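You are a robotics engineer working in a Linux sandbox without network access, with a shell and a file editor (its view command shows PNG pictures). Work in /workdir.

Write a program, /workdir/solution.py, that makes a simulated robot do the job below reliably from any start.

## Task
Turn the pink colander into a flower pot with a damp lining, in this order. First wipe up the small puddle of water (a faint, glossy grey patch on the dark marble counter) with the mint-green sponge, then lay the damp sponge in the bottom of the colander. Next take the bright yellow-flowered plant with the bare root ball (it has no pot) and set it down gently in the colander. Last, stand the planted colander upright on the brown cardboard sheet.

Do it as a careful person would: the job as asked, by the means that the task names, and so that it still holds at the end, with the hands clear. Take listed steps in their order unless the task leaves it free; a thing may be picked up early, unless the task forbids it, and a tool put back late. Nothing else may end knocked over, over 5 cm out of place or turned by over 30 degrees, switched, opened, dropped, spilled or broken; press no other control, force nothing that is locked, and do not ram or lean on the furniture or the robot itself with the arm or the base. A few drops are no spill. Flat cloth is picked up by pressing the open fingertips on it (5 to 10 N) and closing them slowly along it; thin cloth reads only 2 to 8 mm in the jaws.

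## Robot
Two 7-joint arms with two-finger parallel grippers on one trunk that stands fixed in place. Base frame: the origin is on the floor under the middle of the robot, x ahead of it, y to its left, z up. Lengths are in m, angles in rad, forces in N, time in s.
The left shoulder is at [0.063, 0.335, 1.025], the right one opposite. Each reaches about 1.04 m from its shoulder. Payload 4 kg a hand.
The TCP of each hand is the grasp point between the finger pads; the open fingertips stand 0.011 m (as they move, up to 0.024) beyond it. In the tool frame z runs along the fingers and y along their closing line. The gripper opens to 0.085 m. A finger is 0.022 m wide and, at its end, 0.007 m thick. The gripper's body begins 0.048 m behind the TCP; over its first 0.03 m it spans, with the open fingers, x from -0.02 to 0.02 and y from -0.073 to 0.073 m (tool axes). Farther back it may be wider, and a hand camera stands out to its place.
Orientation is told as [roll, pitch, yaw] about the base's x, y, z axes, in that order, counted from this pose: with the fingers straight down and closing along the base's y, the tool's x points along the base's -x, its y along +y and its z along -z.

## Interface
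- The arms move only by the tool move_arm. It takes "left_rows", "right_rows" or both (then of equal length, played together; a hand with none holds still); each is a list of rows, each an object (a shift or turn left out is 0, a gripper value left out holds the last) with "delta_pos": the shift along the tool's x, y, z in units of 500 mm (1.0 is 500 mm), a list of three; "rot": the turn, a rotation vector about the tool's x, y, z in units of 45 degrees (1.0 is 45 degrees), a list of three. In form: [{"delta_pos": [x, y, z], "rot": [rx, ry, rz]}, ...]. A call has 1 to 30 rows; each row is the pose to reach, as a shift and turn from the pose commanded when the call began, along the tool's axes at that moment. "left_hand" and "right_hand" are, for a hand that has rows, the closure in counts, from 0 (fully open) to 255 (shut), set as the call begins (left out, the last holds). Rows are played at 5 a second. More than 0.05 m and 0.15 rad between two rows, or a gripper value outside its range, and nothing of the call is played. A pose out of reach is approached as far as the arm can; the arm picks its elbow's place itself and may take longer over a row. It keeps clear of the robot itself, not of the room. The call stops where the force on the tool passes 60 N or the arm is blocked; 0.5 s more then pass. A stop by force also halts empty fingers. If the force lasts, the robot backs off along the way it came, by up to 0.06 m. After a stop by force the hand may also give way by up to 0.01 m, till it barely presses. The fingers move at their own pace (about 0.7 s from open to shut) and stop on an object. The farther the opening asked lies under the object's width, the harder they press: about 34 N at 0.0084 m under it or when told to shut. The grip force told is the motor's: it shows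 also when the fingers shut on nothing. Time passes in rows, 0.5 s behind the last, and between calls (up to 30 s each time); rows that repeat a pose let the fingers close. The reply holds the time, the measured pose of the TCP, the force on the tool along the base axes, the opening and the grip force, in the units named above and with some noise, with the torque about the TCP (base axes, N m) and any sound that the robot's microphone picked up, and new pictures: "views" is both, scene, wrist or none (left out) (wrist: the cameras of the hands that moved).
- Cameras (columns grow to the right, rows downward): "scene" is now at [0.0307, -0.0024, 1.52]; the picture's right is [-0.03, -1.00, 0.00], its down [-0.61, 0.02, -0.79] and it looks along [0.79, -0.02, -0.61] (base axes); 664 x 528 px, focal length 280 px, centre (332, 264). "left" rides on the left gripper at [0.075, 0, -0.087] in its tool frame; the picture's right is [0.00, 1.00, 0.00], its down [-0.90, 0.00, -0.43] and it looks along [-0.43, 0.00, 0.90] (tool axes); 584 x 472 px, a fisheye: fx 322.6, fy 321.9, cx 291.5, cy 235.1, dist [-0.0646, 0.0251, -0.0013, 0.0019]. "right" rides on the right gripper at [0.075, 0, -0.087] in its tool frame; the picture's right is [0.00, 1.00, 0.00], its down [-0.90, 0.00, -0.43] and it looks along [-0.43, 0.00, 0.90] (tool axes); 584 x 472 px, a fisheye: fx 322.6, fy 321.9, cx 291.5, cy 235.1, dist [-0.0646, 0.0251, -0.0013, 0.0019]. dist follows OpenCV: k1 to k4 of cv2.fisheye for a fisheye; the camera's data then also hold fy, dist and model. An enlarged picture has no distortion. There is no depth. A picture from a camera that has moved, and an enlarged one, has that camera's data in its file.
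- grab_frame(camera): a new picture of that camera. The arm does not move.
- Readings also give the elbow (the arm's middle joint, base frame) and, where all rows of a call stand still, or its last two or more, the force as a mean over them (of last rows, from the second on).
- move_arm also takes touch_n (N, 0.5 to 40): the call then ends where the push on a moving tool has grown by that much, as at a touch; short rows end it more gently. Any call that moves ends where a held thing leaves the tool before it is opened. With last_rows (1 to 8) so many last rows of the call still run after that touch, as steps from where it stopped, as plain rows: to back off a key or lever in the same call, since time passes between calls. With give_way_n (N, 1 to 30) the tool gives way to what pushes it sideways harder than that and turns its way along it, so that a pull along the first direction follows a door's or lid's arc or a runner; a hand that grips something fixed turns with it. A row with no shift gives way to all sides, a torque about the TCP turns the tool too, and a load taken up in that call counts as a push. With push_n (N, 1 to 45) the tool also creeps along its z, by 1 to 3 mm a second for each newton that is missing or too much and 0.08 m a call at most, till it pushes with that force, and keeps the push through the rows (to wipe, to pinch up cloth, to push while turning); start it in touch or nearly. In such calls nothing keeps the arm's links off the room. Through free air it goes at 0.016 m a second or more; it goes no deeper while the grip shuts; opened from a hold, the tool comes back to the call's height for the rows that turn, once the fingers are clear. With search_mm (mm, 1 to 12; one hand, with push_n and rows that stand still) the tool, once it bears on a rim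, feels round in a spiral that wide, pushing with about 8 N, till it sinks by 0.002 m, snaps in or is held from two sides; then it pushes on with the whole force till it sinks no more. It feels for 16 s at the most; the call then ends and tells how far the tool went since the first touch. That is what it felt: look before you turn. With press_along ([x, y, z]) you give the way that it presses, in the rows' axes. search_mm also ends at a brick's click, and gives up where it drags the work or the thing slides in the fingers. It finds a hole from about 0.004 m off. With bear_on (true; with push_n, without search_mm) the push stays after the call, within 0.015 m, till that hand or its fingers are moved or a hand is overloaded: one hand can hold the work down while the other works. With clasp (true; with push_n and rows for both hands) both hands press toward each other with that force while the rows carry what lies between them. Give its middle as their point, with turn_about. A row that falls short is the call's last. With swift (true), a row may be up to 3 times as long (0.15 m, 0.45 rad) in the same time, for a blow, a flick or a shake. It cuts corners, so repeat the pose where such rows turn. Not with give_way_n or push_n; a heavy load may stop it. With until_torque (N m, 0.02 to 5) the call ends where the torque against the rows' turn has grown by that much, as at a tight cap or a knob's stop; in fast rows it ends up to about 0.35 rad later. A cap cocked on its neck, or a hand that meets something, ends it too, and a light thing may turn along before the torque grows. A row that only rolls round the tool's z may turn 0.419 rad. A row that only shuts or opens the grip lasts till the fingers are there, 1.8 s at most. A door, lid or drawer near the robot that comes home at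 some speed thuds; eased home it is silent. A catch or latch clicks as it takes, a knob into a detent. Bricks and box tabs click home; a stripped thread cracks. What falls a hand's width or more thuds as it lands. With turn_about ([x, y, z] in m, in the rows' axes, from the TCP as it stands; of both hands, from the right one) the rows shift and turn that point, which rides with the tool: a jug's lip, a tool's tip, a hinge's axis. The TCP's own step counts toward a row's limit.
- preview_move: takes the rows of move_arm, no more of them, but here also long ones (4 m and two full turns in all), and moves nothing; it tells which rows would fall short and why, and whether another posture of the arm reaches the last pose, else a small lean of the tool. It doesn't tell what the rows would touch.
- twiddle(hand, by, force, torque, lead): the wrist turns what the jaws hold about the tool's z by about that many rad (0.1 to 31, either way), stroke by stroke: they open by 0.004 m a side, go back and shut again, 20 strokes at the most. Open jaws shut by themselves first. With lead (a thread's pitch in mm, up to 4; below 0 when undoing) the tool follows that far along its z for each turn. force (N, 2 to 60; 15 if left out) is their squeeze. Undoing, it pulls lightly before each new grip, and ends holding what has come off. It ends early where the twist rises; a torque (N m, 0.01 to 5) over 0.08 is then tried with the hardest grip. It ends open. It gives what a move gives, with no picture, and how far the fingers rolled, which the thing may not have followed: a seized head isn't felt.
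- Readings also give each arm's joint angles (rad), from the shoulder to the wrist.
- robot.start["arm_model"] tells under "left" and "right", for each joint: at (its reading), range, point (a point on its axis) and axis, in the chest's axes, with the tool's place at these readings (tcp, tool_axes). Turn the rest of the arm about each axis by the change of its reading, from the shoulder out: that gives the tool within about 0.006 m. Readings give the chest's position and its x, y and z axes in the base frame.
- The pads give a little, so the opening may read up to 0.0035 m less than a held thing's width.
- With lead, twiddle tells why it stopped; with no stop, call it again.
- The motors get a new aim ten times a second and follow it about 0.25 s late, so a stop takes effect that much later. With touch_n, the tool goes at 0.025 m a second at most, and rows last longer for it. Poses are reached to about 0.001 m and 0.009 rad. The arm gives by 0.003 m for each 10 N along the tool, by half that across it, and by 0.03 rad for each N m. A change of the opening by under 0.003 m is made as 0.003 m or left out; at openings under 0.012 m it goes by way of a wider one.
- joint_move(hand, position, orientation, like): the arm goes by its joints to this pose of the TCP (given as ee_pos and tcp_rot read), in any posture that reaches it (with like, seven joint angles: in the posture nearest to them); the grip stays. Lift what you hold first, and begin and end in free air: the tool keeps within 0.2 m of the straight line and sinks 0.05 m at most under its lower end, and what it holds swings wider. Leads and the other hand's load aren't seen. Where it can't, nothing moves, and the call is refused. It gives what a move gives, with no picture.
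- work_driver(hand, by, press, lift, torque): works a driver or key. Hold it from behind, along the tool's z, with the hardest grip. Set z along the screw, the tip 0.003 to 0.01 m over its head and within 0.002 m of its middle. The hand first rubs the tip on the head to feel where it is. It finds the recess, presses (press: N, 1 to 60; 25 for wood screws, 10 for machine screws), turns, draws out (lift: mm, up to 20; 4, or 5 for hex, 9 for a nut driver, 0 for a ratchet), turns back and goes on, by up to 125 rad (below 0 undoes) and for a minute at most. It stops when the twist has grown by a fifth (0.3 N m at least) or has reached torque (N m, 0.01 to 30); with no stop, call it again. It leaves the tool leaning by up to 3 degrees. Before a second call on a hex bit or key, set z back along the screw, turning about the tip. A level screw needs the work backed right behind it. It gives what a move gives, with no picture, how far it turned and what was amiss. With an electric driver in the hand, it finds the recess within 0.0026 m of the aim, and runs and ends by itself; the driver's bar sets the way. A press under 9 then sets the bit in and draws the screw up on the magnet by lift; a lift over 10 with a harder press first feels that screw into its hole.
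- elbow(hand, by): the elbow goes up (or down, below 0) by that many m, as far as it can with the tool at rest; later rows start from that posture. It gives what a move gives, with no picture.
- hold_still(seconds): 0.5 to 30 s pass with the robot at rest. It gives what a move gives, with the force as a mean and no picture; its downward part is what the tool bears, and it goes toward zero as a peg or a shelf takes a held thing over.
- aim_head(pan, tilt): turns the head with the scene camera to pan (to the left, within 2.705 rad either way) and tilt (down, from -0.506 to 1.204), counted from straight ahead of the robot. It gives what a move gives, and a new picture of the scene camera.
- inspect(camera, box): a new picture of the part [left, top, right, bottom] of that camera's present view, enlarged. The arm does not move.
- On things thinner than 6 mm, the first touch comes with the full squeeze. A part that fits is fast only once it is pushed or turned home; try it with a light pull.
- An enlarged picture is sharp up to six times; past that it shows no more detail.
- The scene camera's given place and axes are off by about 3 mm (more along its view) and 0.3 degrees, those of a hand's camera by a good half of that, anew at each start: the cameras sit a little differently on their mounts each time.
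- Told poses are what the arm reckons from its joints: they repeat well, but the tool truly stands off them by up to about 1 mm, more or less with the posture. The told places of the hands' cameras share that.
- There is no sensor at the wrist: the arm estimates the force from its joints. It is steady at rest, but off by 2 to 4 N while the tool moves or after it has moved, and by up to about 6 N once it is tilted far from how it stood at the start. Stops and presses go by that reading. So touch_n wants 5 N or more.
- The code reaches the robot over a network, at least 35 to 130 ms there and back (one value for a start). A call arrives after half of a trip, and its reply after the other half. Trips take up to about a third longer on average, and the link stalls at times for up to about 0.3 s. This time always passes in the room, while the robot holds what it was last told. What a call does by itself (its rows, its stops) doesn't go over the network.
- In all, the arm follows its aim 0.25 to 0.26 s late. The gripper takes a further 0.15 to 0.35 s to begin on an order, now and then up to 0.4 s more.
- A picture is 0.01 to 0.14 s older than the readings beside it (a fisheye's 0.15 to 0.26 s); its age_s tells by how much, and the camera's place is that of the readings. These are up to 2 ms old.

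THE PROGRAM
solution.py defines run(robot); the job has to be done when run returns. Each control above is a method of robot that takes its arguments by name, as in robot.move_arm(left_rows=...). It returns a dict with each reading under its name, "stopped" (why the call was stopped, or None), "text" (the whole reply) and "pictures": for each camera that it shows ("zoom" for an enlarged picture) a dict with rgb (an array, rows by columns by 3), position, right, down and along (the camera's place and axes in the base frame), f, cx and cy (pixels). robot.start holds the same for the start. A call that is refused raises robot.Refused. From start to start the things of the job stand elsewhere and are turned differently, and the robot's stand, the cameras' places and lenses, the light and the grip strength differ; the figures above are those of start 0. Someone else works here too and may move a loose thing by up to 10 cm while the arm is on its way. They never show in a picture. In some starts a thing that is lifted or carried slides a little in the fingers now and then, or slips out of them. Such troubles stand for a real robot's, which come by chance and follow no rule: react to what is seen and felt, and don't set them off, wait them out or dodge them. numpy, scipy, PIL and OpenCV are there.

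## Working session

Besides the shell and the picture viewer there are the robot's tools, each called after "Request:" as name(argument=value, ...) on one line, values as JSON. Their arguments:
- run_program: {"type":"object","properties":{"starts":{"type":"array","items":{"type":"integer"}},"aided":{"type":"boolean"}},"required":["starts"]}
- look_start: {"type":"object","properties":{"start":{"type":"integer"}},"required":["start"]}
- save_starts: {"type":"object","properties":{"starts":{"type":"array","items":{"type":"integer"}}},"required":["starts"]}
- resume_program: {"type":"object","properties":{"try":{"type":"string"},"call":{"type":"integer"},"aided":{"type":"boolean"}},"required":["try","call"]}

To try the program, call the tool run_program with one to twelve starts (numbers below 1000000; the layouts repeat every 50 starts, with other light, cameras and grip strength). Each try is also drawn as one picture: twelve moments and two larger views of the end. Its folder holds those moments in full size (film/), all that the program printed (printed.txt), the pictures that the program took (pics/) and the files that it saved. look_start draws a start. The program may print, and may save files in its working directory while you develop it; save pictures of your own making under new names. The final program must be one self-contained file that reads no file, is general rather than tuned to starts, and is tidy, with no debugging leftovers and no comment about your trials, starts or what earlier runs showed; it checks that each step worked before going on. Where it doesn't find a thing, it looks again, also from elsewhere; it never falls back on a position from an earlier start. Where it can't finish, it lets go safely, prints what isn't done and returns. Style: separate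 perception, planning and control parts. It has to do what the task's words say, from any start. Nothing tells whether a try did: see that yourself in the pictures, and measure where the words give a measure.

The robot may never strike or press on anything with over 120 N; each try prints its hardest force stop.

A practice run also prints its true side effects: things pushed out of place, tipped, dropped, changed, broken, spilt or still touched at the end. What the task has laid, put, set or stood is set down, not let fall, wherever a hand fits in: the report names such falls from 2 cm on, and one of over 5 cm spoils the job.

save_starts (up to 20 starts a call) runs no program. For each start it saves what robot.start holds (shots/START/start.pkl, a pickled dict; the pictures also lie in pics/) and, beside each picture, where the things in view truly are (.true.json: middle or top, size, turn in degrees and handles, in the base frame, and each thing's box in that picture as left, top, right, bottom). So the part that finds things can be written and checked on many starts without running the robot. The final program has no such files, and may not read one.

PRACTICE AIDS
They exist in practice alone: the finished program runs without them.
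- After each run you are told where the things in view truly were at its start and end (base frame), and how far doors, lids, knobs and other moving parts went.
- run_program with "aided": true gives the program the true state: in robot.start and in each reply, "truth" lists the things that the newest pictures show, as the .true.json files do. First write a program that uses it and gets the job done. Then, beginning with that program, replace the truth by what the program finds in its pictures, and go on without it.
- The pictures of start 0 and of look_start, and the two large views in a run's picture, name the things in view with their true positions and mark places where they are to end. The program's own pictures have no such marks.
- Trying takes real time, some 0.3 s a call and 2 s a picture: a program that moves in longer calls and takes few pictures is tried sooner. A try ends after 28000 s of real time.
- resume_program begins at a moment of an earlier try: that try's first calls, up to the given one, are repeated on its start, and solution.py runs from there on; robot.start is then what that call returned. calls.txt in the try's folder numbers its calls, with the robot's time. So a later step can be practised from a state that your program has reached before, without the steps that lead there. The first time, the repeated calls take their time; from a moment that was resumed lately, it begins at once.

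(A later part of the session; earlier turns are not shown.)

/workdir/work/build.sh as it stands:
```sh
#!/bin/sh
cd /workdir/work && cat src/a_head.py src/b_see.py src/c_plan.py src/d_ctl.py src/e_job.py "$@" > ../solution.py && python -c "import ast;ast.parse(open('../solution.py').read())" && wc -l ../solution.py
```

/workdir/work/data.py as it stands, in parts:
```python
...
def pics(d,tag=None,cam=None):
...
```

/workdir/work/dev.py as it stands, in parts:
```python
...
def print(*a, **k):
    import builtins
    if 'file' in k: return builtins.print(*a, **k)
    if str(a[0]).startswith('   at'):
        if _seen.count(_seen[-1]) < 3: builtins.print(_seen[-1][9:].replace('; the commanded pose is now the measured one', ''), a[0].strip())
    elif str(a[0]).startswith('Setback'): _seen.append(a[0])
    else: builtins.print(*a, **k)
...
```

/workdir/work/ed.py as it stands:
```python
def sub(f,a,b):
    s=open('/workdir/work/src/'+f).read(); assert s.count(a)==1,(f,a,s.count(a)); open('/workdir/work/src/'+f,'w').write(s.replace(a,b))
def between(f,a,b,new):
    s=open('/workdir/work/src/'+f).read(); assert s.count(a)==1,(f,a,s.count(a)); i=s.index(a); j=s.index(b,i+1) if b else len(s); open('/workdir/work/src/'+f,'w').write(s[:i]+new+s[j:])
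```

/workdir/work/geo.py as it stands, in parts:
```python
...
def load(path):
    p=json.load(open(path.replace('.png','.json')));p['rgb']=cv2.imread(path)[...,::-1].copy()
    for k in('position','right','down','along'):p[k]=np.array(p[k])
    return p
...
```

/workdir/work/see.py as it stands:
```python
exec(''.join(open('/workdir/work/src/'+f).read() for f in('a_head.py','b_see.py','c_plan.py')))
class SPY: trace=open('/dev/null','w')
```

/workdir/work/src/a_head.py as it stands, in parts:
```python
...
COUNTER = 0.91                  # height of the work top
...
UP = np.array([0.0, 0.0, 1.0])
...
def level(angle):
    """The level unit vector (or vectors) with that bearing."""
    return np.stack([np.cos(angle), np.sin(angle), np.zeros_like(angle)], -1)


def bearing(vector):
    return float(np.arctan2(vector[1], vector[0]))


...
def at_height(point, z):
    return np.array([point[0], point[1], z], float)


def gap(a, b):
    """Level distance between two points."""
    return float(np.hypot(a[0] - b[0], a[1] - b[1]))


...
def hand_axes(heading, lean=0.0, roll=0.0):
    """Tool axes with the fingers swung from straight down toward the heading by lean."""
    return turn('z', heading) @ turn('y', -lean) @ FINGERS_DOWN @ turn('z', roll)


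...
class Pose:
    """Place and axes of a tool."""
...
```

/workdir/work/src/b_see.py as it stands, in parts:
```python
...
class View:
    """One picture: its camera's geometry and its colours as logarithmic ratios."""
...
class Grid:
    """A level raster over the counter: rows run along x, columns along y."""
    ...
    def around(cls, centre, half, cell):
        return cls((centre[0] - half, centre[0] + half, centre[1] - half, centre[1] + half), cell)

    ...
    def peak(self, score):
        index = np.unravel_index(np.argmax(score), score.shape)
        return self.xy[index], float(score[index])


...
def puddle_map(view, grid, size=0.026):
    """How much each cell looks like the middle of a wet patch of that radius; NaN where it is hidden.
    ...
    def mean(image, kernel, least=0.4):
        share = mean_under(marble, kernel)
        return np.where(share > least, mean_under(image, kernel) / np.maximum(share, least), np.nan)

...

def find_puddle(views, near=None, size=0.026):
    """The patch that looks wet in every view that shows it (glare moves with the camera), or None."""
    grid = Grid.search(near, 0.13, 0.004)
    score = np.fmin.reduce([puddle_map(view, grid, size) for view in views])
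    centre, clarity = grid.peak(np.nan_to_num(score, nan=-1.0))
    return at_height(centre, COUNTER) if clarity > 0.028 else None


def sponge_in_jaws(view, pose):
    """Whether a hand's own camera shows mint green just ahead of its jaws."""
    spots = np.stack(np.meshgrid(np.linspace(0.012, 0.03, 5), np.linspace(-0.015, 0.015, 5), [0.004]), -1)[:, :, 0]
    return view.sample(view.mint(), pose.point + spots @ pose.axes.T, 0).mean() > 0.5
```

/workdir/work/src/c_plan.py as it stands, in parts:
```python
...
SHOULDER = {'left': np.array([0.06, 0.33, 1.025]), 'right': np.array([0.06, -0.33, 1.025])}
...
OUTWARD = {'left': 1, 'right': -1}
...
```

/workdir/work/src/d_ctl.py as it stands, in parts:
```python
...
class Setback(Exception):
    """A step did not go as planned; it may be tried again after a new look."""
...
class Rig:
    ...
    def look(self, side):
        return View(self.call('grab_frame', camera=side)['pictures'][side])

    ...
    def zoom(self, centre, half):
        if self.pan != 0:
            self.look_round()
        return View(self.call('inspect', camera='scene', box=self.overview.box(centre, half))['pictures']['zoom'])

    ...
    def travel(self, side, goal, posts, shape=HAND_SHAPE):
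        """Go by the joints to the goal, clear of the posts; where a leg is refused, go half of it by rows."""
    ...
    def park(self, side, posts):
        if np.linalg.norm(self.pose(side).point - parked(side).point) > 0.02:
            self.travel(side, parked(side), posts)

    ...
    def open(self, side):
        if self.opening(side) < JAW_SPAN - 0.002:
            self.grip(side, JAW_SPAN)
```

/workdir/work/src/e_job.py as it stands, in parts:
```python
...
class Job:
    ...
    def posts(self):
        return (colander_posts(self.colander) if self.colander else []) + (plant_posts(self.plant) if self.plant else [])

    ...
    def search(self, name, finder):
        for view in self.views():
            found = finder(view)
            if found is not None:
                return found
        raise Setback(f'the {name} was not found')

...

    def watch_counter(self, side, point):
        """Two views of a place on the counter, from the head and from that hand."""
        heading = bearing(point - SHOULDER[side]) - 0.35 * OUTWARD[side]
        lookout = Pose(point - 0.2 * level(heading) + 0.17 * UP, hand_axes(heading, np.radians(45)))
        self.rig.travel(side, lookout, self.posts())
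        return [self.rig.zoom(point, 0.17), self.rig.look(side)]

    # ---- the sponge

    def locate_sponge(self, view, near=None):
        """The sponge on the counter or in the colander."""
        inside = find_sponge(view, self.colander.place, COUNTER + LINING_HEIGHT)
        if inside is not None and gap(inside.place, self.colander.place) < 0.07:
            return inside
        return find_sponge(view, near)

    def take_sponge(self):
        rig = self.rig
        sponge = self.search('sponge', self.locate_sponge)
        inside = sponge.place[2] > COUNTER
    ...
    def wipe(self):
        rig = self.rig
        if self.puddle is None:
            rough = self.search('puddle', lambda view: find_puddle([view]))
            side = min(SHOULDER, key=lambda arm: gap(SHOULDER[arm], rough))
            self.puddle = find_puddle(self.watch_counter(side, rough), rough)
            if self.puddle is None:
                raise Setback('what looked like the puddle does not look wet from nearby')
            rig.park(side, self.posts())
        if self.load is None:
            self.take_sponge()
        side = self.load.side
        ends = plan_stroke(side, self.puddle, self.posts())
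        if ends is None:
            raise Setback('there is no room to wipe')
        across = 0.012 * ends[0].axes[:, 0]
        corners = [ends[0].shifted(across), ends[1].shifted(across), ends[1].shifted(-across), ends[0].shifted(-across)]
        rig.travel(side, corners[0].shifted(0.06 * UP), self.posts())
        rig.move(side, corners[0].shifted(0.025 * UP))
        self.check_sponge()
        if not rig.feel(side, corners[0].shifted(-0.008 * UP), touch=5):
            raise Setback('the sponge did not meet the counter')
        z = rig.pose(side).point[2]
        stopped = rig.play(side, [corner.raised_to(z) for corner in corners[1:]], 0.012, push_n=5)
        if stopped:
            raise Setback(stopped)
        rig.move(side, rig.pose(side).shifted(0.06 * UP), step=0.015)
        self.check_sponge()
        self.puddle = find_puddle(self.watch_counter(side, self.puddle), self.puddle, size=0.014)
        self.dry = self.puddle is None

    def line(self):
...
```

```bash
cd /workdir/work; cat ed.py; cat > /tmp/e.py <<'EOF'
from ed import *
between('src/b_see.py','def find_puddle(','def sponge_in_jaws(','''def wet_patches(views, near=None, size=0.026):
    """The patches that look wet in every view that shows them (glare moves with the camera), the clearest first."""
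    grid = Grid.search(near, 0.13, 0.004)
    score = np.nan_to_num(np.fmin.reduce([puddle_map(view, grid, size) for view in views]), nan=-1.0)
    if near is not None:
        score[np.linalg.norm(grid.xy - near[:2], axis=-1) > 0.07] = -1.0
    patches = []
    while score.max() > 0.02 and len(patches) < 5:
        centre, _ = grid.peak(score)
        print('slide wet', size, len(views), centre.round(3), round(score.max(), 3), file=SPY.trace) #DEV
        patches.append(at_height(centre, COUNTER))
        score[np.linalg.norm(grid.xy - centre, axis=-1) < 0.08] = -1.0
    return patches


''')
between('src/e_job.py','    def watch_counter(','    # ---- the sponge','''    def watch_counter(self, side, point):
        """Two views of a place on the counter, from the head and from that hand."""
        heading = bearing(point - SHOULDER[side]) - 0.35 * OUTWARD[side]
        lookout = Pose(point - 0.22 * level(heading) + 0.17 * UP, hand_axes(heading, np.radians(36)))
        self.rig.travel(side, lookout, self.posts())
        return [self.rig.zoom(point, 0.17), self.rig.look(side)]

    def inspect_puddle(self, view):
        """The puddle that this view shows, if it also looks wet from nearby; or None."""
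        for rough in wet_patches([view]):
            if wet_patches([view, self.rig.zoom(rough, 0.17)], rough):
                side = min(SHOULDER, key=lambda arm: gap(SHOULDER[arm], rough))
                patches = wet_patches(self.watch_counter(side, rough), rough)
                self.rig.park(side, self.posts())
                if patches:
                    return patches[0]
        return None

''')
between('src/e_job.py','''            rough = self.search('puddle',''','''        if self.load is None:
            self.take_sponge()
        side = self.load.side
        ends =''','''            self.puddle = self.search('puddle', self.inspect_puddle)
''')
sub('src/e_job.py','''        self.puddle = find_puddle(self.watch_counter(side, self.puddle), self.puddle, size=0.014)
        self.dry = self.puddle is None
''','''        rest = wet_patches(self.watch_counter(side, self.puddle), self.puddle, size=0.014)
        if rest:
            self.puddle = rest[0]
            raise Setback('some water is left')
        self.dry = True
''')
EOF
PYTHONPATH=. python /tmp/e.py; sed -n '/def wipe/,/def line/p' src/e_job.py
cat > t9.py <<'EOF'
import sys,json
from data import *
from see import *
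import glob
def truth_puddle(d):
    L=json.load(open(glob.glob(d+'/**/piclog.json',recursive=True)[0]))
    for e in L:
        if 'mint sponge' in e['truth']:
            return np.array(e['truth']['mint sponge']['centre'][:2])+[0.145,0.018]
for d in sorted(sum([glob.glob(f'/workdir/runs/{r}_*') for r in sys.argv[1:]],[])):
    P=[p for p in pics(d) if p['tag'].endswith('watch_counter')][-4:]
    if not P: continue
    tp=truth_puddle(d); o=[os.path.basename(d)]
    for p in P:
        v=View(p); g=Grid.around(tp,0.13,0.004); s=np.nan_to_num(puddle_map(v,g,0.014),nan=-1)
        near=np.linalg.norm(g.xy-tp,axis=-1)
        a=g.peak(np.where(near<0.07,s,-1))
        o.append(f"{p['cam'][0]} {a[1]:.3f} ({(s[near<0.04]>-1).mean():.1f})")
    print(*o,sep='  ')
EOF
python t9.py 045
```

```text
def sub(f,a,b):
    s=open('/workdir/work/src/'+f).read(); assert s.count(a)==1,(f,a,s.count(a)); open('/workdir/work/src/'+f,'w').write(s.replace(a,b))
def between(f,a,b,new):
    s=open('/workdir/work/src/'+f).read(); assert s.count(a)==1,(f,a,s.count(a)); i=s.index(a); j=s.index(b,i+1) if b else len(s); open('/workdir/work/src/'+f,'w').write(s[:i]+new+s[j:])
    def wipe(self):
        rig = self.rig
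        if self.puddle is None:
            rough = self.search('puddle', lambda view: find_puddle([view]))
            side = min(SHOULDER, key=lambda arm: gap(SHOULDER[arm], rough))
            self.puddle = find_puddle(self.watch_counter(side, rough), rough)
            if self.puddle is None:
                raise Setback('what looked like the puddle does not look wet from nearby')
            rig.park(side, self.posts())
        if self.load is None:
            self.take_sponge()
        side = self.load.side
        ends = plan_stroke(side, self.puddle, self.posts())
        if ends is None:
            raise Setback('there is no room to wipe')
        across = 0.012 * ends[0].axes[:, 0]
        corners = [ends[0].shifted(across), ends[1].shifted(across), ends[1].shifted(-across), ends[0].shifted(-across)]
        rig.travel(side, corners[0].shifted(0.06 * UP), self.posts())
        rig.move(side, corners[0].shifted(0.025 * UP))
        self.check_sponge()
        if not rig.feel(side, corners[0].shifted(-0.008 * UP), touch=5):
            raise Setback('the sponge did not meet the counter')
        z = rig.pose(side).point[2]
        stopped = rig.play(side, [corner.raised_to(z) for corner in corners[1:]], 0.012, push_n=5)
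        if stopped:
            raise Setback(stopped)
        rig.move(side, rig.pose(side).shifted(0.06 * UP), step=0.015)
        self.check_sponge()
        self.puddle = find_puddle(self.watch_counter(side, self.puddle), self.puddle, size=0.014)
        self.dry = self.puddle is None

    def line(self):
045_start0  z 0.041 (0.9)  r 0.038 (0.8)  z -0.019 (0.9)  r -0.022 (0.6)
045_start1  z 0.041 (1.0)  r 0.037 (0.7)  z -0.021 (1.0)  r -0.003 (0.6)
045_start13  z 0.035 (0.8)  r 0.024 (0.6)  z -0.020 (1.0)  r -0.009 (0.7)
045_start14  z 0.048 (0.7)  r 0.030 (0.7)  z -0.021 (0.7)  r -0.005 (0.6)
045_start15  z 0.043 (1.0)  r 0.038 (0.7)  z -0.026 (1.0)  r -0.027 (0.5)
045_start16  z 0.036 (0.9)  r 0.043 (0.8)  z -0.020 (1.0)  r -0.020 (0.7)
045_start2  z 0.043 (1.0)  r 0.043 (0.7)  z -0.028 (1.0)  r -0.022 (0.6)
045_start4  z 0.038 (1.0)  r 0.039 (0.7)  z -0.025 (1.0)  r -0.015 (0.7)
045_start5  z 0.042 (0.6)  r 0.038 (0.8)  z -0.011 (0.6)  r -0.008 (0.6)
045_start6  z 0.033 (0.8)  r 0.037 (0.8)  z -0.025 (1.0)  r -0.022 (0.7)
045_start8  z 0.043 (1.0)  r 0.039 (0.8)  z -0.027 (1.0)  r -0.024 (0.6)
045_start9  z 0.040 (1.0)  r 0.037 (0.8)  z -0.021 (1.0)  r -0.008 (0.6)Traceback (most recent call last):
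  File "/tmp/e.py", line 2, in <module>
    between('src/b_see.py','def find_puddle(','def sponge_in_jaws(','''def wet_patches(views, near=None, size=0.026):
    ~~~~~~~^^^^^^^^^^^^^^^^^^^^^^^^^^^^^^^^^^^^^^^^^^^^^^^^^^^^^^^^^^^^^^^^^^^^^^^^^^^^^^^^^^^^^^^^^^^^^^^^^^^^^^^^^^
        """The patches that look wet in every view that shows them (glare moves with the camera), the clearest first."""
        ^^^^^^^^^^^^^^^^^^^^^^^^^^^^^^^^^^^^^^^^^^^^^^^^^^^^^^^^^^^^^^^^^^^^^^^^^^^^^^^^^^^^^^^^^^^^^^^^^^^^^^^^^^^^^^^^
    ...<12 lines>...
    
    
    ''')
    ^^^^
  File "/workdir/work/ed.py", line 4, in between
    s=open('/workdir/work/src/'+f).read(); assert s.count(a)==1,(f,a,s.count(a)); i=s.index(a); j=s.index(b,i+1) if b else len(s); open('/workdir/work/src/'+f,'w').write(s[:i]+new+s[j:])
      ~~~~^^^^^^^^^^^^^^^^^^^^^^^^
FileNotFoundError: [Errno 2] No such file or directory: '/workdir/work/src/src/b_see.py'
```

```bash
cd /workdir/work; sed -i "s#'src/#'#g" /tmp/e.py; PYTHONPATH=. python /tmp/e.py; sed -n '/def wipe/,/side = self.load.side/p' src/e_job.py; ./build.sh dev.py
```

```text
    def wipe(self):
        rig = self.rig
        if self.puddle is None:
            self.puddle = self.search('puddle', self.inspect_puddle)
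        if self.load is None:
            self.take_sponge()
        side = self.load.side
1485 ../solution.py
```

Request:
run_program(starts=[17,18,19,20,21,22,23,24,25,26,27,28], aided=true)

```text
start 17: the program ran to its end; ended at 393 s after 192 calls; force stops 0; side effects: none; picture: runs/046_start17/film.png
truly, at the start (base frame, m): mint sponge middle [0.5, -0.37, 0.922]; colander middle [0.508, -0.095, 0.976], turned 166.0 degrees; yellow kalanchoe middle [0.615, 0.206, 1.023], turned 153.0 degrees; spray card top [0.888, -0.088, 0.913], turned -93.0 degrees
truly, at the end (base frame, m): mint sponge middle [0.897, -0.084, 0.961]; colander middle [0.895, -0.085, 0.98], turned 137.0 degrees; yellow kalanchoe middle [0.889, -0.101, 1.083], turned 159.0 degrees; spray card top [0.888, -0.088, 0.913], turned -93.0 degrees; lid middle [0.46, -0.8, 1.087], turned 90.0 degrees; rain boot middle [0.23, -0.95, 1.096], turned -70.0 degrees; spray paint can middle [0.46, -0.8, 0.998], turned 90.0 degrees; cream kalanchoe middle [0.501, 0.698, 1.032], turned 90.0 degrees; nursery pot middle [0.514, 0.696, 0.958], turned 90.0 degrees
the plant has slid in the jaws. at 76 pot.check
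the plant has slid in the jaws. at 108 pot.check
The job is done.
steps wipe line pot retreat pot retreat pot stand
END min[0.897, -0.084, 0.961] tNone col[0.895, -0.085, 0.98] t0 yel[0.889, -0.101, 1.083] t5

start 18: the program ran to its end; ended at 234 s after 124 calls; force stops 0; side effects: none; picture: runs/046_start18/film.png
truly, at the start (base frame, m): mint sponge middle [0.55, -0.42, 0.922]; colander middle [0.547, -0.077, 0.976], turned 151.0 degrees; yellow kalanchoe middle [0.636, 0.266, 1.023], turned 31.0 degrees; spray card top [0.921, -0.06, 0.913], turned 81.0 degrees
truly, at the end (base frame, m): mint sponge middle [0.904, -0.059, 0.961]; colander middle [0.903, -0.063, 0.98], turned 134.0 degrees; yellow kalanchoe middle [0.891, -0.051, 1.084], turned 44.0 degrees; spray card top [0.921, -0.06, 0.913], turned 81.0 degrees; rain boot middle [0.28, -1.0, 1.096], turned -70.0 degrees; lid middle [0.51, -0.85, 1.087], turned 90.0 degrees; spray paint can middle [0.51, -0.85, 0.998], turned 90.0 degrees; cream kalanchoe middle [0.551, 0.648, 1.032], turned 90.0 degrees
The job is done.
steps wipe line pot stand
END min[0.904, -0.059, 0.961] tNone col[0.903, -0.063, 0.98] t0 yel[0.891, -0.051, 1.084] t6

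start 19: the program ran to its end; ended at 243 s after 126 calls; force stops 0; side effects: none; picture: runs/046_start19/film.png
truly, at the start (base frame, m): mint sponge middle [0.45, -0.32, 0.922]; colander middle [0.431, -0.03, 0.976], turned -2.0 degrees; yellow kalanchoe middle [0.418, 0.349, 1.023], turned -18.0 degrees; spray card top [0.8, 0.093, 0.913], turned 4.0 degrees
truly, at the end (base frame, m): mint sponge middle [0.805, 0.089, 0.961]; colander middle [0.805, 0.094, 0.98], turned 32.0 degrees; yellow kalanchoe middle [0.8, 0.113, 1.083], turned 26.0 degrees; spray card top [0.8, 0.093, 0.913], turned 4.0 degrees; lid middle [0.41, -0.75, 1.087], turned 90.0 degrees; rain boot middle [0.18, -0.9, 1.096], turned -70.0 degrees; spray paint can middle [0.41, -0.75, 0.998], turned 90.0 degrees; cream kalanchoe middle [0.451, 0.748, 1.032], turned 90.0 degrees; nursery pot middle [0.464, 0.635, 0.958], turned 90.0 degrees; nursery pot middle [0.464, 0.746, 0.958], turned 90.0 degrees; leopard print shoe middle [0.46, -0.61, 0.931], turned 65.0 degrees
truly, parts that move: plant mister trigger turns from 0 (shut) to 20 (open) degrees: -0 at the start, -0 to -0 on the way, -0 at the end; kitchen scale tare button slides from 0 (shut) to 2 (open) mm: -0 at the start, -0 to -0 on the way, -0 at the end
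The job is done.
steps wipe line pot stand
END min[0.805, 0.089, 0.961] tNone col[0.805, 0.094, 0.98] t0 yel[0.8, 0.113, 1.083] t3

start 20: the program ran to its end; ended at 361 s after 176 calls; force stops 0; side effects: none; picture: runs/046_start20/film.png
truly, at the start (base frame, m): mint sponge middle [0.5, -0.32, 0.922]; colander middle [0.477, 0.022, 0.976], turned 170.0 degrees; yellow kalanchoe middle [0.61, 0.364, 1.023], turned -145.0 degrees; spray card top [0.876, 0.121, 0.913], turned -84.0 degrees
truly, at the end (base frame, m): mint sponge middle [0.872, 0.121, 0.961]; colander middle [0.875, 0.121, 0.98], turned -149.0 degrees; yellow kalanchoe middle [0.886, 0.136, 1.084], turned -25.0 degrees; spray card top [0.876, 0.121, 0.913], turned -84.0 degrees; rain boot middle [0.23, -0.9, 1.096], turned -70.0 degrees; lid middle [0.46, -0.75, 1.087], turned 90.0 degrees; spray paint can middle [0.46, -0.75, 0.998], turned 90.0 degrees; cream kalanchoe middle [0.501, 0.748, 1.032], turned 90.0 degrees; nursery pot middle [0.514, 0.635, 0.958], turned 90.0 degrees; nursery pot middle [0.514, 0.747, 0.958], turned 90.0 degrees
truly, parts that move: kitchen scale tare button slides from 0 (shut) to 2 (open) mm: -0 at the start, -0 to -0 on the way, -0 at the end; plant mister trigger turns from 0 (shut) to 20 (open) degrees: -0 at the start, -0 to -0 on the way, -0 at the end; left wall cupboard door turns from 0 (shut) to 108 (open) degrees: 0 at the start, 0 to 0 on the way, 0 at the end
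stopped in row 8 (right hand): the held thing left the tool. at 71 pot
The job is done.
steps wipe line pot retreat raise_plant pot stand
END min[0.872, 0.121, 0.961] tNone col[0.875, 0.121, 0.98] t0 yel[0.886, 0.136, 1.084] t6

start 21: the program ran to its end; ended at 291 s after 144 calls; force stops 0; side effects: none; picture: runs/046_start21/film.png
truly, at the start (base frame, m): mint sponge middle [0.5, -0.37, 0.922]; colander middle [0.476, 0.017, 0.976], turned 15.0 degrees; yellow kalanchoe middle [0.419, 0.415, 1.023], turned 110.0 degrees; spray card top [0.875, -0.003, 0.913], turned -82.0 degrees
truly, at the end (base frame, m): mint sponge middle [0.869, -0.003, 0.961]; colander middle [0.869, 0.0, 0.98], turned 26.0 degrees; yellow kalanchoe middle [0.852, -0.002, 1.083], turned 118.0 degrees; spray card top [0.875, -0.003, 0.913], turned -82.0 degrees; lid middle [0.46, -0.8, 1.087], turned 90.0 degrees; rain boot middle [0.23, -0.95, 1.096], turned -70.0 degrees; spray paint can middle [0.46, -0.8, 0.998], turned 90.0 degrees; cream kalanchoe middle [0.501, 0.698, 1.032], turned 90.0 degrees; nursery pot middle [0.514, 0.696, 0.958], turned 90.0 degrees
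truly, parts that move: plant mister trigger turns from 0 (shut) to 20 (open) degrees: -0 at the start, -0 to -0 on the way, -0 at the end
the fingers met the colander's rim. at 104 stand.carry_colander
The job is done.
steps wipe line pot stand retreat stand
END min[0.869, -0.003, 0.961] tNone col[0.869, 0.0, 0.98] t0 yel[0.852, -0.002, 1.083] t4

start 22: the program ran to its end; ended at 251 s after 127 calls; force stops 0; side effects: none; picture: runs/046_start22/film.png
truly, at the start (base frame, m): mint sponge middle [0.45, -0.32, 0.922]; colander middle [0.412, 0.079, 0.976], turned 86.0 degrees; yellow kalanchoe middle [0.594, 0.372, 1.023], turned -55.0 degrees; spray card top [0.805, 0.046, 0.913], turned -83.0 degrees
truly, at the end (base frame, m): mint sponge middle [0.797, 0.052, 0.961]; colander middle [0.799, 0.05, 0.98], turned 83.0 degrees; yellow kalanchoe middle [0.812, 0.062, 1.085], turned -23.0 degrees; spray card top [0.805, 0.046, 0.913], turned -83.0 degrees; lid middle [0.41, -0.75, 1.087], turned 90.0 degrees; rain boot middle [0.18, -0.9, 1.096], turned -70.0 degrees; spray paint can middle [0.41, -0.75, 0.998], turned 90.0 degrees; nursery pot middle [0.464, 0.635, 0.958], turned 90.0 degrees; leopard print shoe middle [0.46, -0.61, 0.931], turned 65.0 degrees; flower box middle [0.525, 0.746, 0.979], turned 90.0 degrees
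truly, parts that move: kitchen scale tare button slides from 0 (shut) to 2 (open) mm: -0 at the start, -0 to -0 on the way, -0 at the end; plant mister trigger turns from 0 (shut) to 20 (open) degrees: -0 at the start, -0 to -0 on the way, -0 at the end
The job is done.
steps wipe line pot stand
END min[0.797, 0.052, 0.961] tNone col[0.799, 0.05, 0.98] t0 yel[0.812, 0.062, 1.085] t5

start 23: the program ran to its end; ended at 245 s after 127 calls; force stops 0; side effects: none; picture: runs/046_start23/film.png
truly, at the start (base frame, m): mint sponge middle [0.45, -0.42, 0.922]; colander middle [0.454, -0.042, 0.976], turned 84.0 degrees; yellow kalanchoe middle [0.365, 0.316, 1.023], turned 111.0 degrees; spray card top [0.809, -0.031, 0.913], turned 88.0 degrees
truly, at the end (base frame, m): mint sponge middle [0.82, -0.031, 0.96]; colander middle [0.821, -0.031, 0.98], turned 84.0 degrees; yellow kalanchoe middle [0.808, -0.036, 1.083], turned 111.0 degrees; spray card top [0.809, -0.031, 0.913], turned 88.0 degrees; lid middle [0.41, -0.85, 1.087], turned 90.0 degrees; rain boot middle [0.18, -1.0, 1.096], turned -70.0 degrees; cream kalanchoe middle [0.451, 0.648, 1.032], turned 90.0 degrees; spray paint can middle [0.41, -0.85, 0.998], turned 90.0 degrees; orange mini rose middle [0.453, 0.768, 1.043], turned 90.0 degrees; nursery pot middle [0.464, 0.646, 0.958], turned 90.0 degrees; nursery pot middle [0.464, 0.757, 0.958], turned 90.0 degrees; leopard print shoe middle [0.46, -0.71, 0.931], turned 65.0 degrees; nursery pot middle [0.464, 0.535, 0.958], turned 90.0 degrees; flower box middle [0.525, 0.646, 0.979], turned 90.0 degrees
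The job is done.
steps wipe line pot stand
END min[0.82, -0.031, 0.96] tNone col[0.821, -0.031, 0.98] t0 yel[0.808, -0.036, 1.083] t2

start 24: the program ran to its end; ended at 235 s after 122 calls; force stops 0; side effects: none; picture: runs/046_start24/film.png
truly, at the start (base frame, m): mint sponge middle [0.5, -0.37, 0.922]; colander middle [0.513, -0.061, 0.976], turned 20.0 degrees; yellow kalanchoe middle [0.632, 0.379, 1.023], turned 17.0 degrees; spray card top [0.882, -0.101, 0.913], turned 89.0 degrees
truly, at the end (base frame, m): mint sponge middle [0.886, -0.103, 0.961]; colander middle [0.885, -0.102, 0.98], turned 65.0 degrees; yellow kalanchoe middle [0.863, -0.099, 1.083], turned 81.0 degrees; spray card top [0.882, -0.101, 0.913], turned 89.0 degrees; lid middle [0.46, -0.8, 1.087], turned 90.0 degrees; rain boot middle [0.23, -0.95, 1.096], turned -70.0 degrees; spray paint can middle [0.46, -0.8, 0.998], turned 90.0 degrees; cream kalanchoe middle [0.501, 0.698, 1.032], turned 90.0 degrees; orange mini rose middle [0.503, 0.818, 1.043], turned 90.0 degrees; nursery pot middle [0.514, 0.696, 0.958], turned 90.0 degrees
truly, parts that move: plant mister trigger turns from 0 (shut) to 20 (open) degrees: -0 at the start, -0 to -0 on the way, -0 at the end
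The job is done.
steps wipe line pot stand
END min[0.886, -0.103, 0.961] tNone col[0.885, -0.102, 0.98] t0 yel[0.863, -0.099, 1.083] t3

start 25: the program ran to its end; ended at 494 s after 239 calls; force stops 0; side effects: none; picture: runs/046_start25/film.png
truly, at the start (base frame, m): mint sponge middle [0.45, -0.37, 0.922]; colander middle [0.402, -0.074, 0.976], turned 94.0 degrees; yellow kalanchoe middle [0.501, 0.379, 1.023], turned 42.0 degrees; spray card top [0.811, 0.11, 0.913], turned 77.0 degrees
truly, at the end (base frame, m): mint sponge middle [0.799, 0.11, 0.961]; colander middle [0.801, 0.109, 0.98], turned 97.0 degrees; yellow kalanchoe middle [0.802, 0.124, 1.085], turned 10.0 degrees; spray card top [0.811, 0.11, 0.913], turned 77.0 degrees; lid middle [0.41, -0.8, 1.087], turned 90.0 degrees; rain boot middle [0.18, -0.95, 1.096], turned -70.0 degrees; spray paint can middle [0.41, -0.8, 0.998], turned 90.0 degrees; cream kalanchoe middle [0.451, 0.698, 1.033], turned 90.0 degrees; orange mini rose middle [0.453, 0.818, 1.044], turned 90.0 degrees; nursery pot middle [0.464, 0.696, 0.958], turned 90.0 degrees; nursery pot middle [0.464, 0.585, 0.958], turned 90.0 degrees; nursery pot middle [0.464, 0.807, 0.958], turned 90.0 degrees; leopard print shoe middle [0.46, -0.66, 0.931], turned 65.0 degrees; flower box middle [0.525, 0.696, 0.979], turned 90.0 degrees
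truly, parts that move: kitchen scale tare button slides from 0 (shut) to 2 (open) mm: -0 at the start, -0 to -0 on the way, -0 at the end; plant mister trigger turns from 0 (shut) to 20 (open) degrees: -0 at the start, -0 to -0 on the way, -0 at the end
the plant has slid in the jaws. at 72 pot.check
the plant has slid in the jaws. at 102 pot.check
The job is done.
steps wipe line pot retreat pot retreat raise_plant pot retreat pot stand
END min[0.799, 0.11, 0.961] tNone col[0.801, 0.109, 0.98] t0 yel[0.802, 0.124, 1.085] t4

start 26: the program ran to its end; ended at 812 s after 390 calls; force stops 0; side effects: none; picture: runs/046_start26/film.png
truly, at the start (base frame, m): mint sponge middle [0.45, -0.42, 0.922]; colander middle [0.455, -0.087, 0.976], turned 26.0 degrees; yellow kalanchoe middle [0.43, 0.361, 1.023], turned 41.0 degrees; spray card top [0.823, -0.08, 0.913], turned 90.0 degrees
truly, at the end (base frame, m): mint sponge middle [0.454, -0.089, 0.963]; colander middle [0.455, -0.087, 0.976], turned 26.0 degrees; yellow kalanchoe middle [0.889, 0.24, 0.961], turned 55.0 degrees; spray card top [0.823, -0.08, 0.913], turned 90.0 degrees; lid middle [0.41, -0.85, 1.087], turned 90.0 degrees; rain boot middle [0.18, -1.0, 1.096], turned -70.0 degrees; cream kalanchoe middle [0.45, 0.648, 1.033], turned 90.0 degrees; spray paint can middle [0.41, -0.85, 0.998], turned 90.0 degrees; orange mini rose middle [0.453, 0.769, 1.044], turned 90.0 degrees; nursery pot middle [0.464, 0.646, 0.958], turned 90.0 degrees; nursery pot middle [0.464, 0.757, 0.958], turned 90.0 degrees; leopard print shoe middle [0.46, -0.71, 0.931], turned 65.0 degrees; nursery pot middle [0.464, 0.535, 0.958], turned 90.0 degrees; flower box middle [0.525, 0.646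, 0.979], turned 90.0 degrees
truly, parts that move: plant mister trigger turns from 0 (shut) to 20 (open) degrees: -0 at the start, -0 to -0 on the way, -0 at the end; kitchen scale tare button slides from 0 (shut) to 2 (open) mm: -0 at the start, -0 to -0 on the way, -0 at the end
the plant has slid in the jaws. at 73 pot.check
the plant has slid in the jaws. at 136 pot.check
the plant is no longer where it was seen. at 188 raise_plant.take_plant
the plant is no longer where it was seen. at 204 raise_plant.take_plant
stopped in row 9 (right hand): the held thing left the tool. at 362 pot
no hand can get at the fallen plant. at 374 locate_plant.search.inspect_plant
no hand can get at the fallen plant. at 382 locate_plant.search.inspect_plant
Not done: set the plant in the colander; stand the colander on the cardboard.
steps wipe line pot retreat raise_plant pot retreat pot retreat raise_plant retreat raise_plant retreat raise_plant retreat raise_plant retreat raise_plant retreat raise_plant retreat raise_plant pot retreat pot retreat
END min[0.454, -0.089, 0.963] tNone col[0.455, -0.087, 0.976] t0 yel[0.889, 0.24, 0.961] t81

start 27: the program ran to its end; ended at 236 s after 123 calls; force stops 0; side effects: none; picture: runs/046_start27/film.png
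truly, at the start (base frame, m): mint sponge middle [0.5, -0.37, 0.922]; colander middle [0.478, 0.022, 0.976], turned 77.0 degrees; yellow kalanchoe middle [0.6, 0.451, 1.023], turned 97.0 degrees; spray card top [0.832, 0.019, 0.913], turned 83.0 degrees
truly, at the end (base frame, m): mint sponge middle [0.839, 0.016, 0.961]; colander middle [0.839, 0.017, 0.98], turned 76.0 degrees; yellow kalanchoe middle [0.815, 0.018, 1.083], turned 117.0 degrees; spray card top [0.832, 0.019, 0.913], turned 83.0 degrees; lid middle [0.46, -0.8, 1.087], turned 90.0 degrees; rain boot middle [0.23, -0.95, 1.096], turned -70.0 degrees; spray paint can middle [0.46, -0.8, 0.998], turned 90.0 degrees; cream kalanchoe middle [0.501, 0.698, 1.032], turned 90.0 degrees; nursery pot middle [0.514, 0.696, 0.958], turned 90.0 degrees
truly, parts that move: plant mister trigger turns from 0 (shut) to 20 (open) degrees: -0 at the start, -0 to -0 on the way, -0 at the end
The job is done.
steps wipe line pot stand
END min[0.839, 0.016, 0.961] tNone col[0.839, 0.017, 0.98] t0 yel[0.815, 0.018, 1.083] t5

start 28: the program ran to its end; ended at 237 s after 120 calls; force stops 0; side effects: none; picture: runs/046_start28/film.png
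truly, at the start (base frame, m): mint sponge middle [0.55, -0.37, 0.922]; colander middle [0.537, -0.025, 0.976], turned -179.0 degrees; yellow kalanchoe middle [0.562, 0.35, 1.023], turned 149.0 degrees; spray card top [0.909, 0.079, 0.913], turned -92.0 degrees
truly, at the end (base frame, m): mint sponge middle [0.911, 0.088, 0.96]; colander middle [0.911, 0.087, 0.98], turned -134.0 degrees; yellow kalanchoe middle [0.919, 0.074, 1.083], turned -148.0 degrees; spray card top [0.909, 0.079, 0.913], turned -92.0 degrees; rain boot middle [0.28, -0.95, 1.096], turned -70.0 degrees; lid middle [0.51, -0.8, 1.087], turned 90.0 degrees; spray paint can middle [0.51, -0.8, 0.998], turned 90.0 degrees; cream kalanchoe middle [0.551, 0.698, 1.032], turned 90.0 degrees
The job is done.
steps wipe line pot stand
END min[0.911, 0.088, 0.96] tNone col[0.911, 0.087, 0.98] t0 yel[0.919, 0.074, 1.083] t3
```

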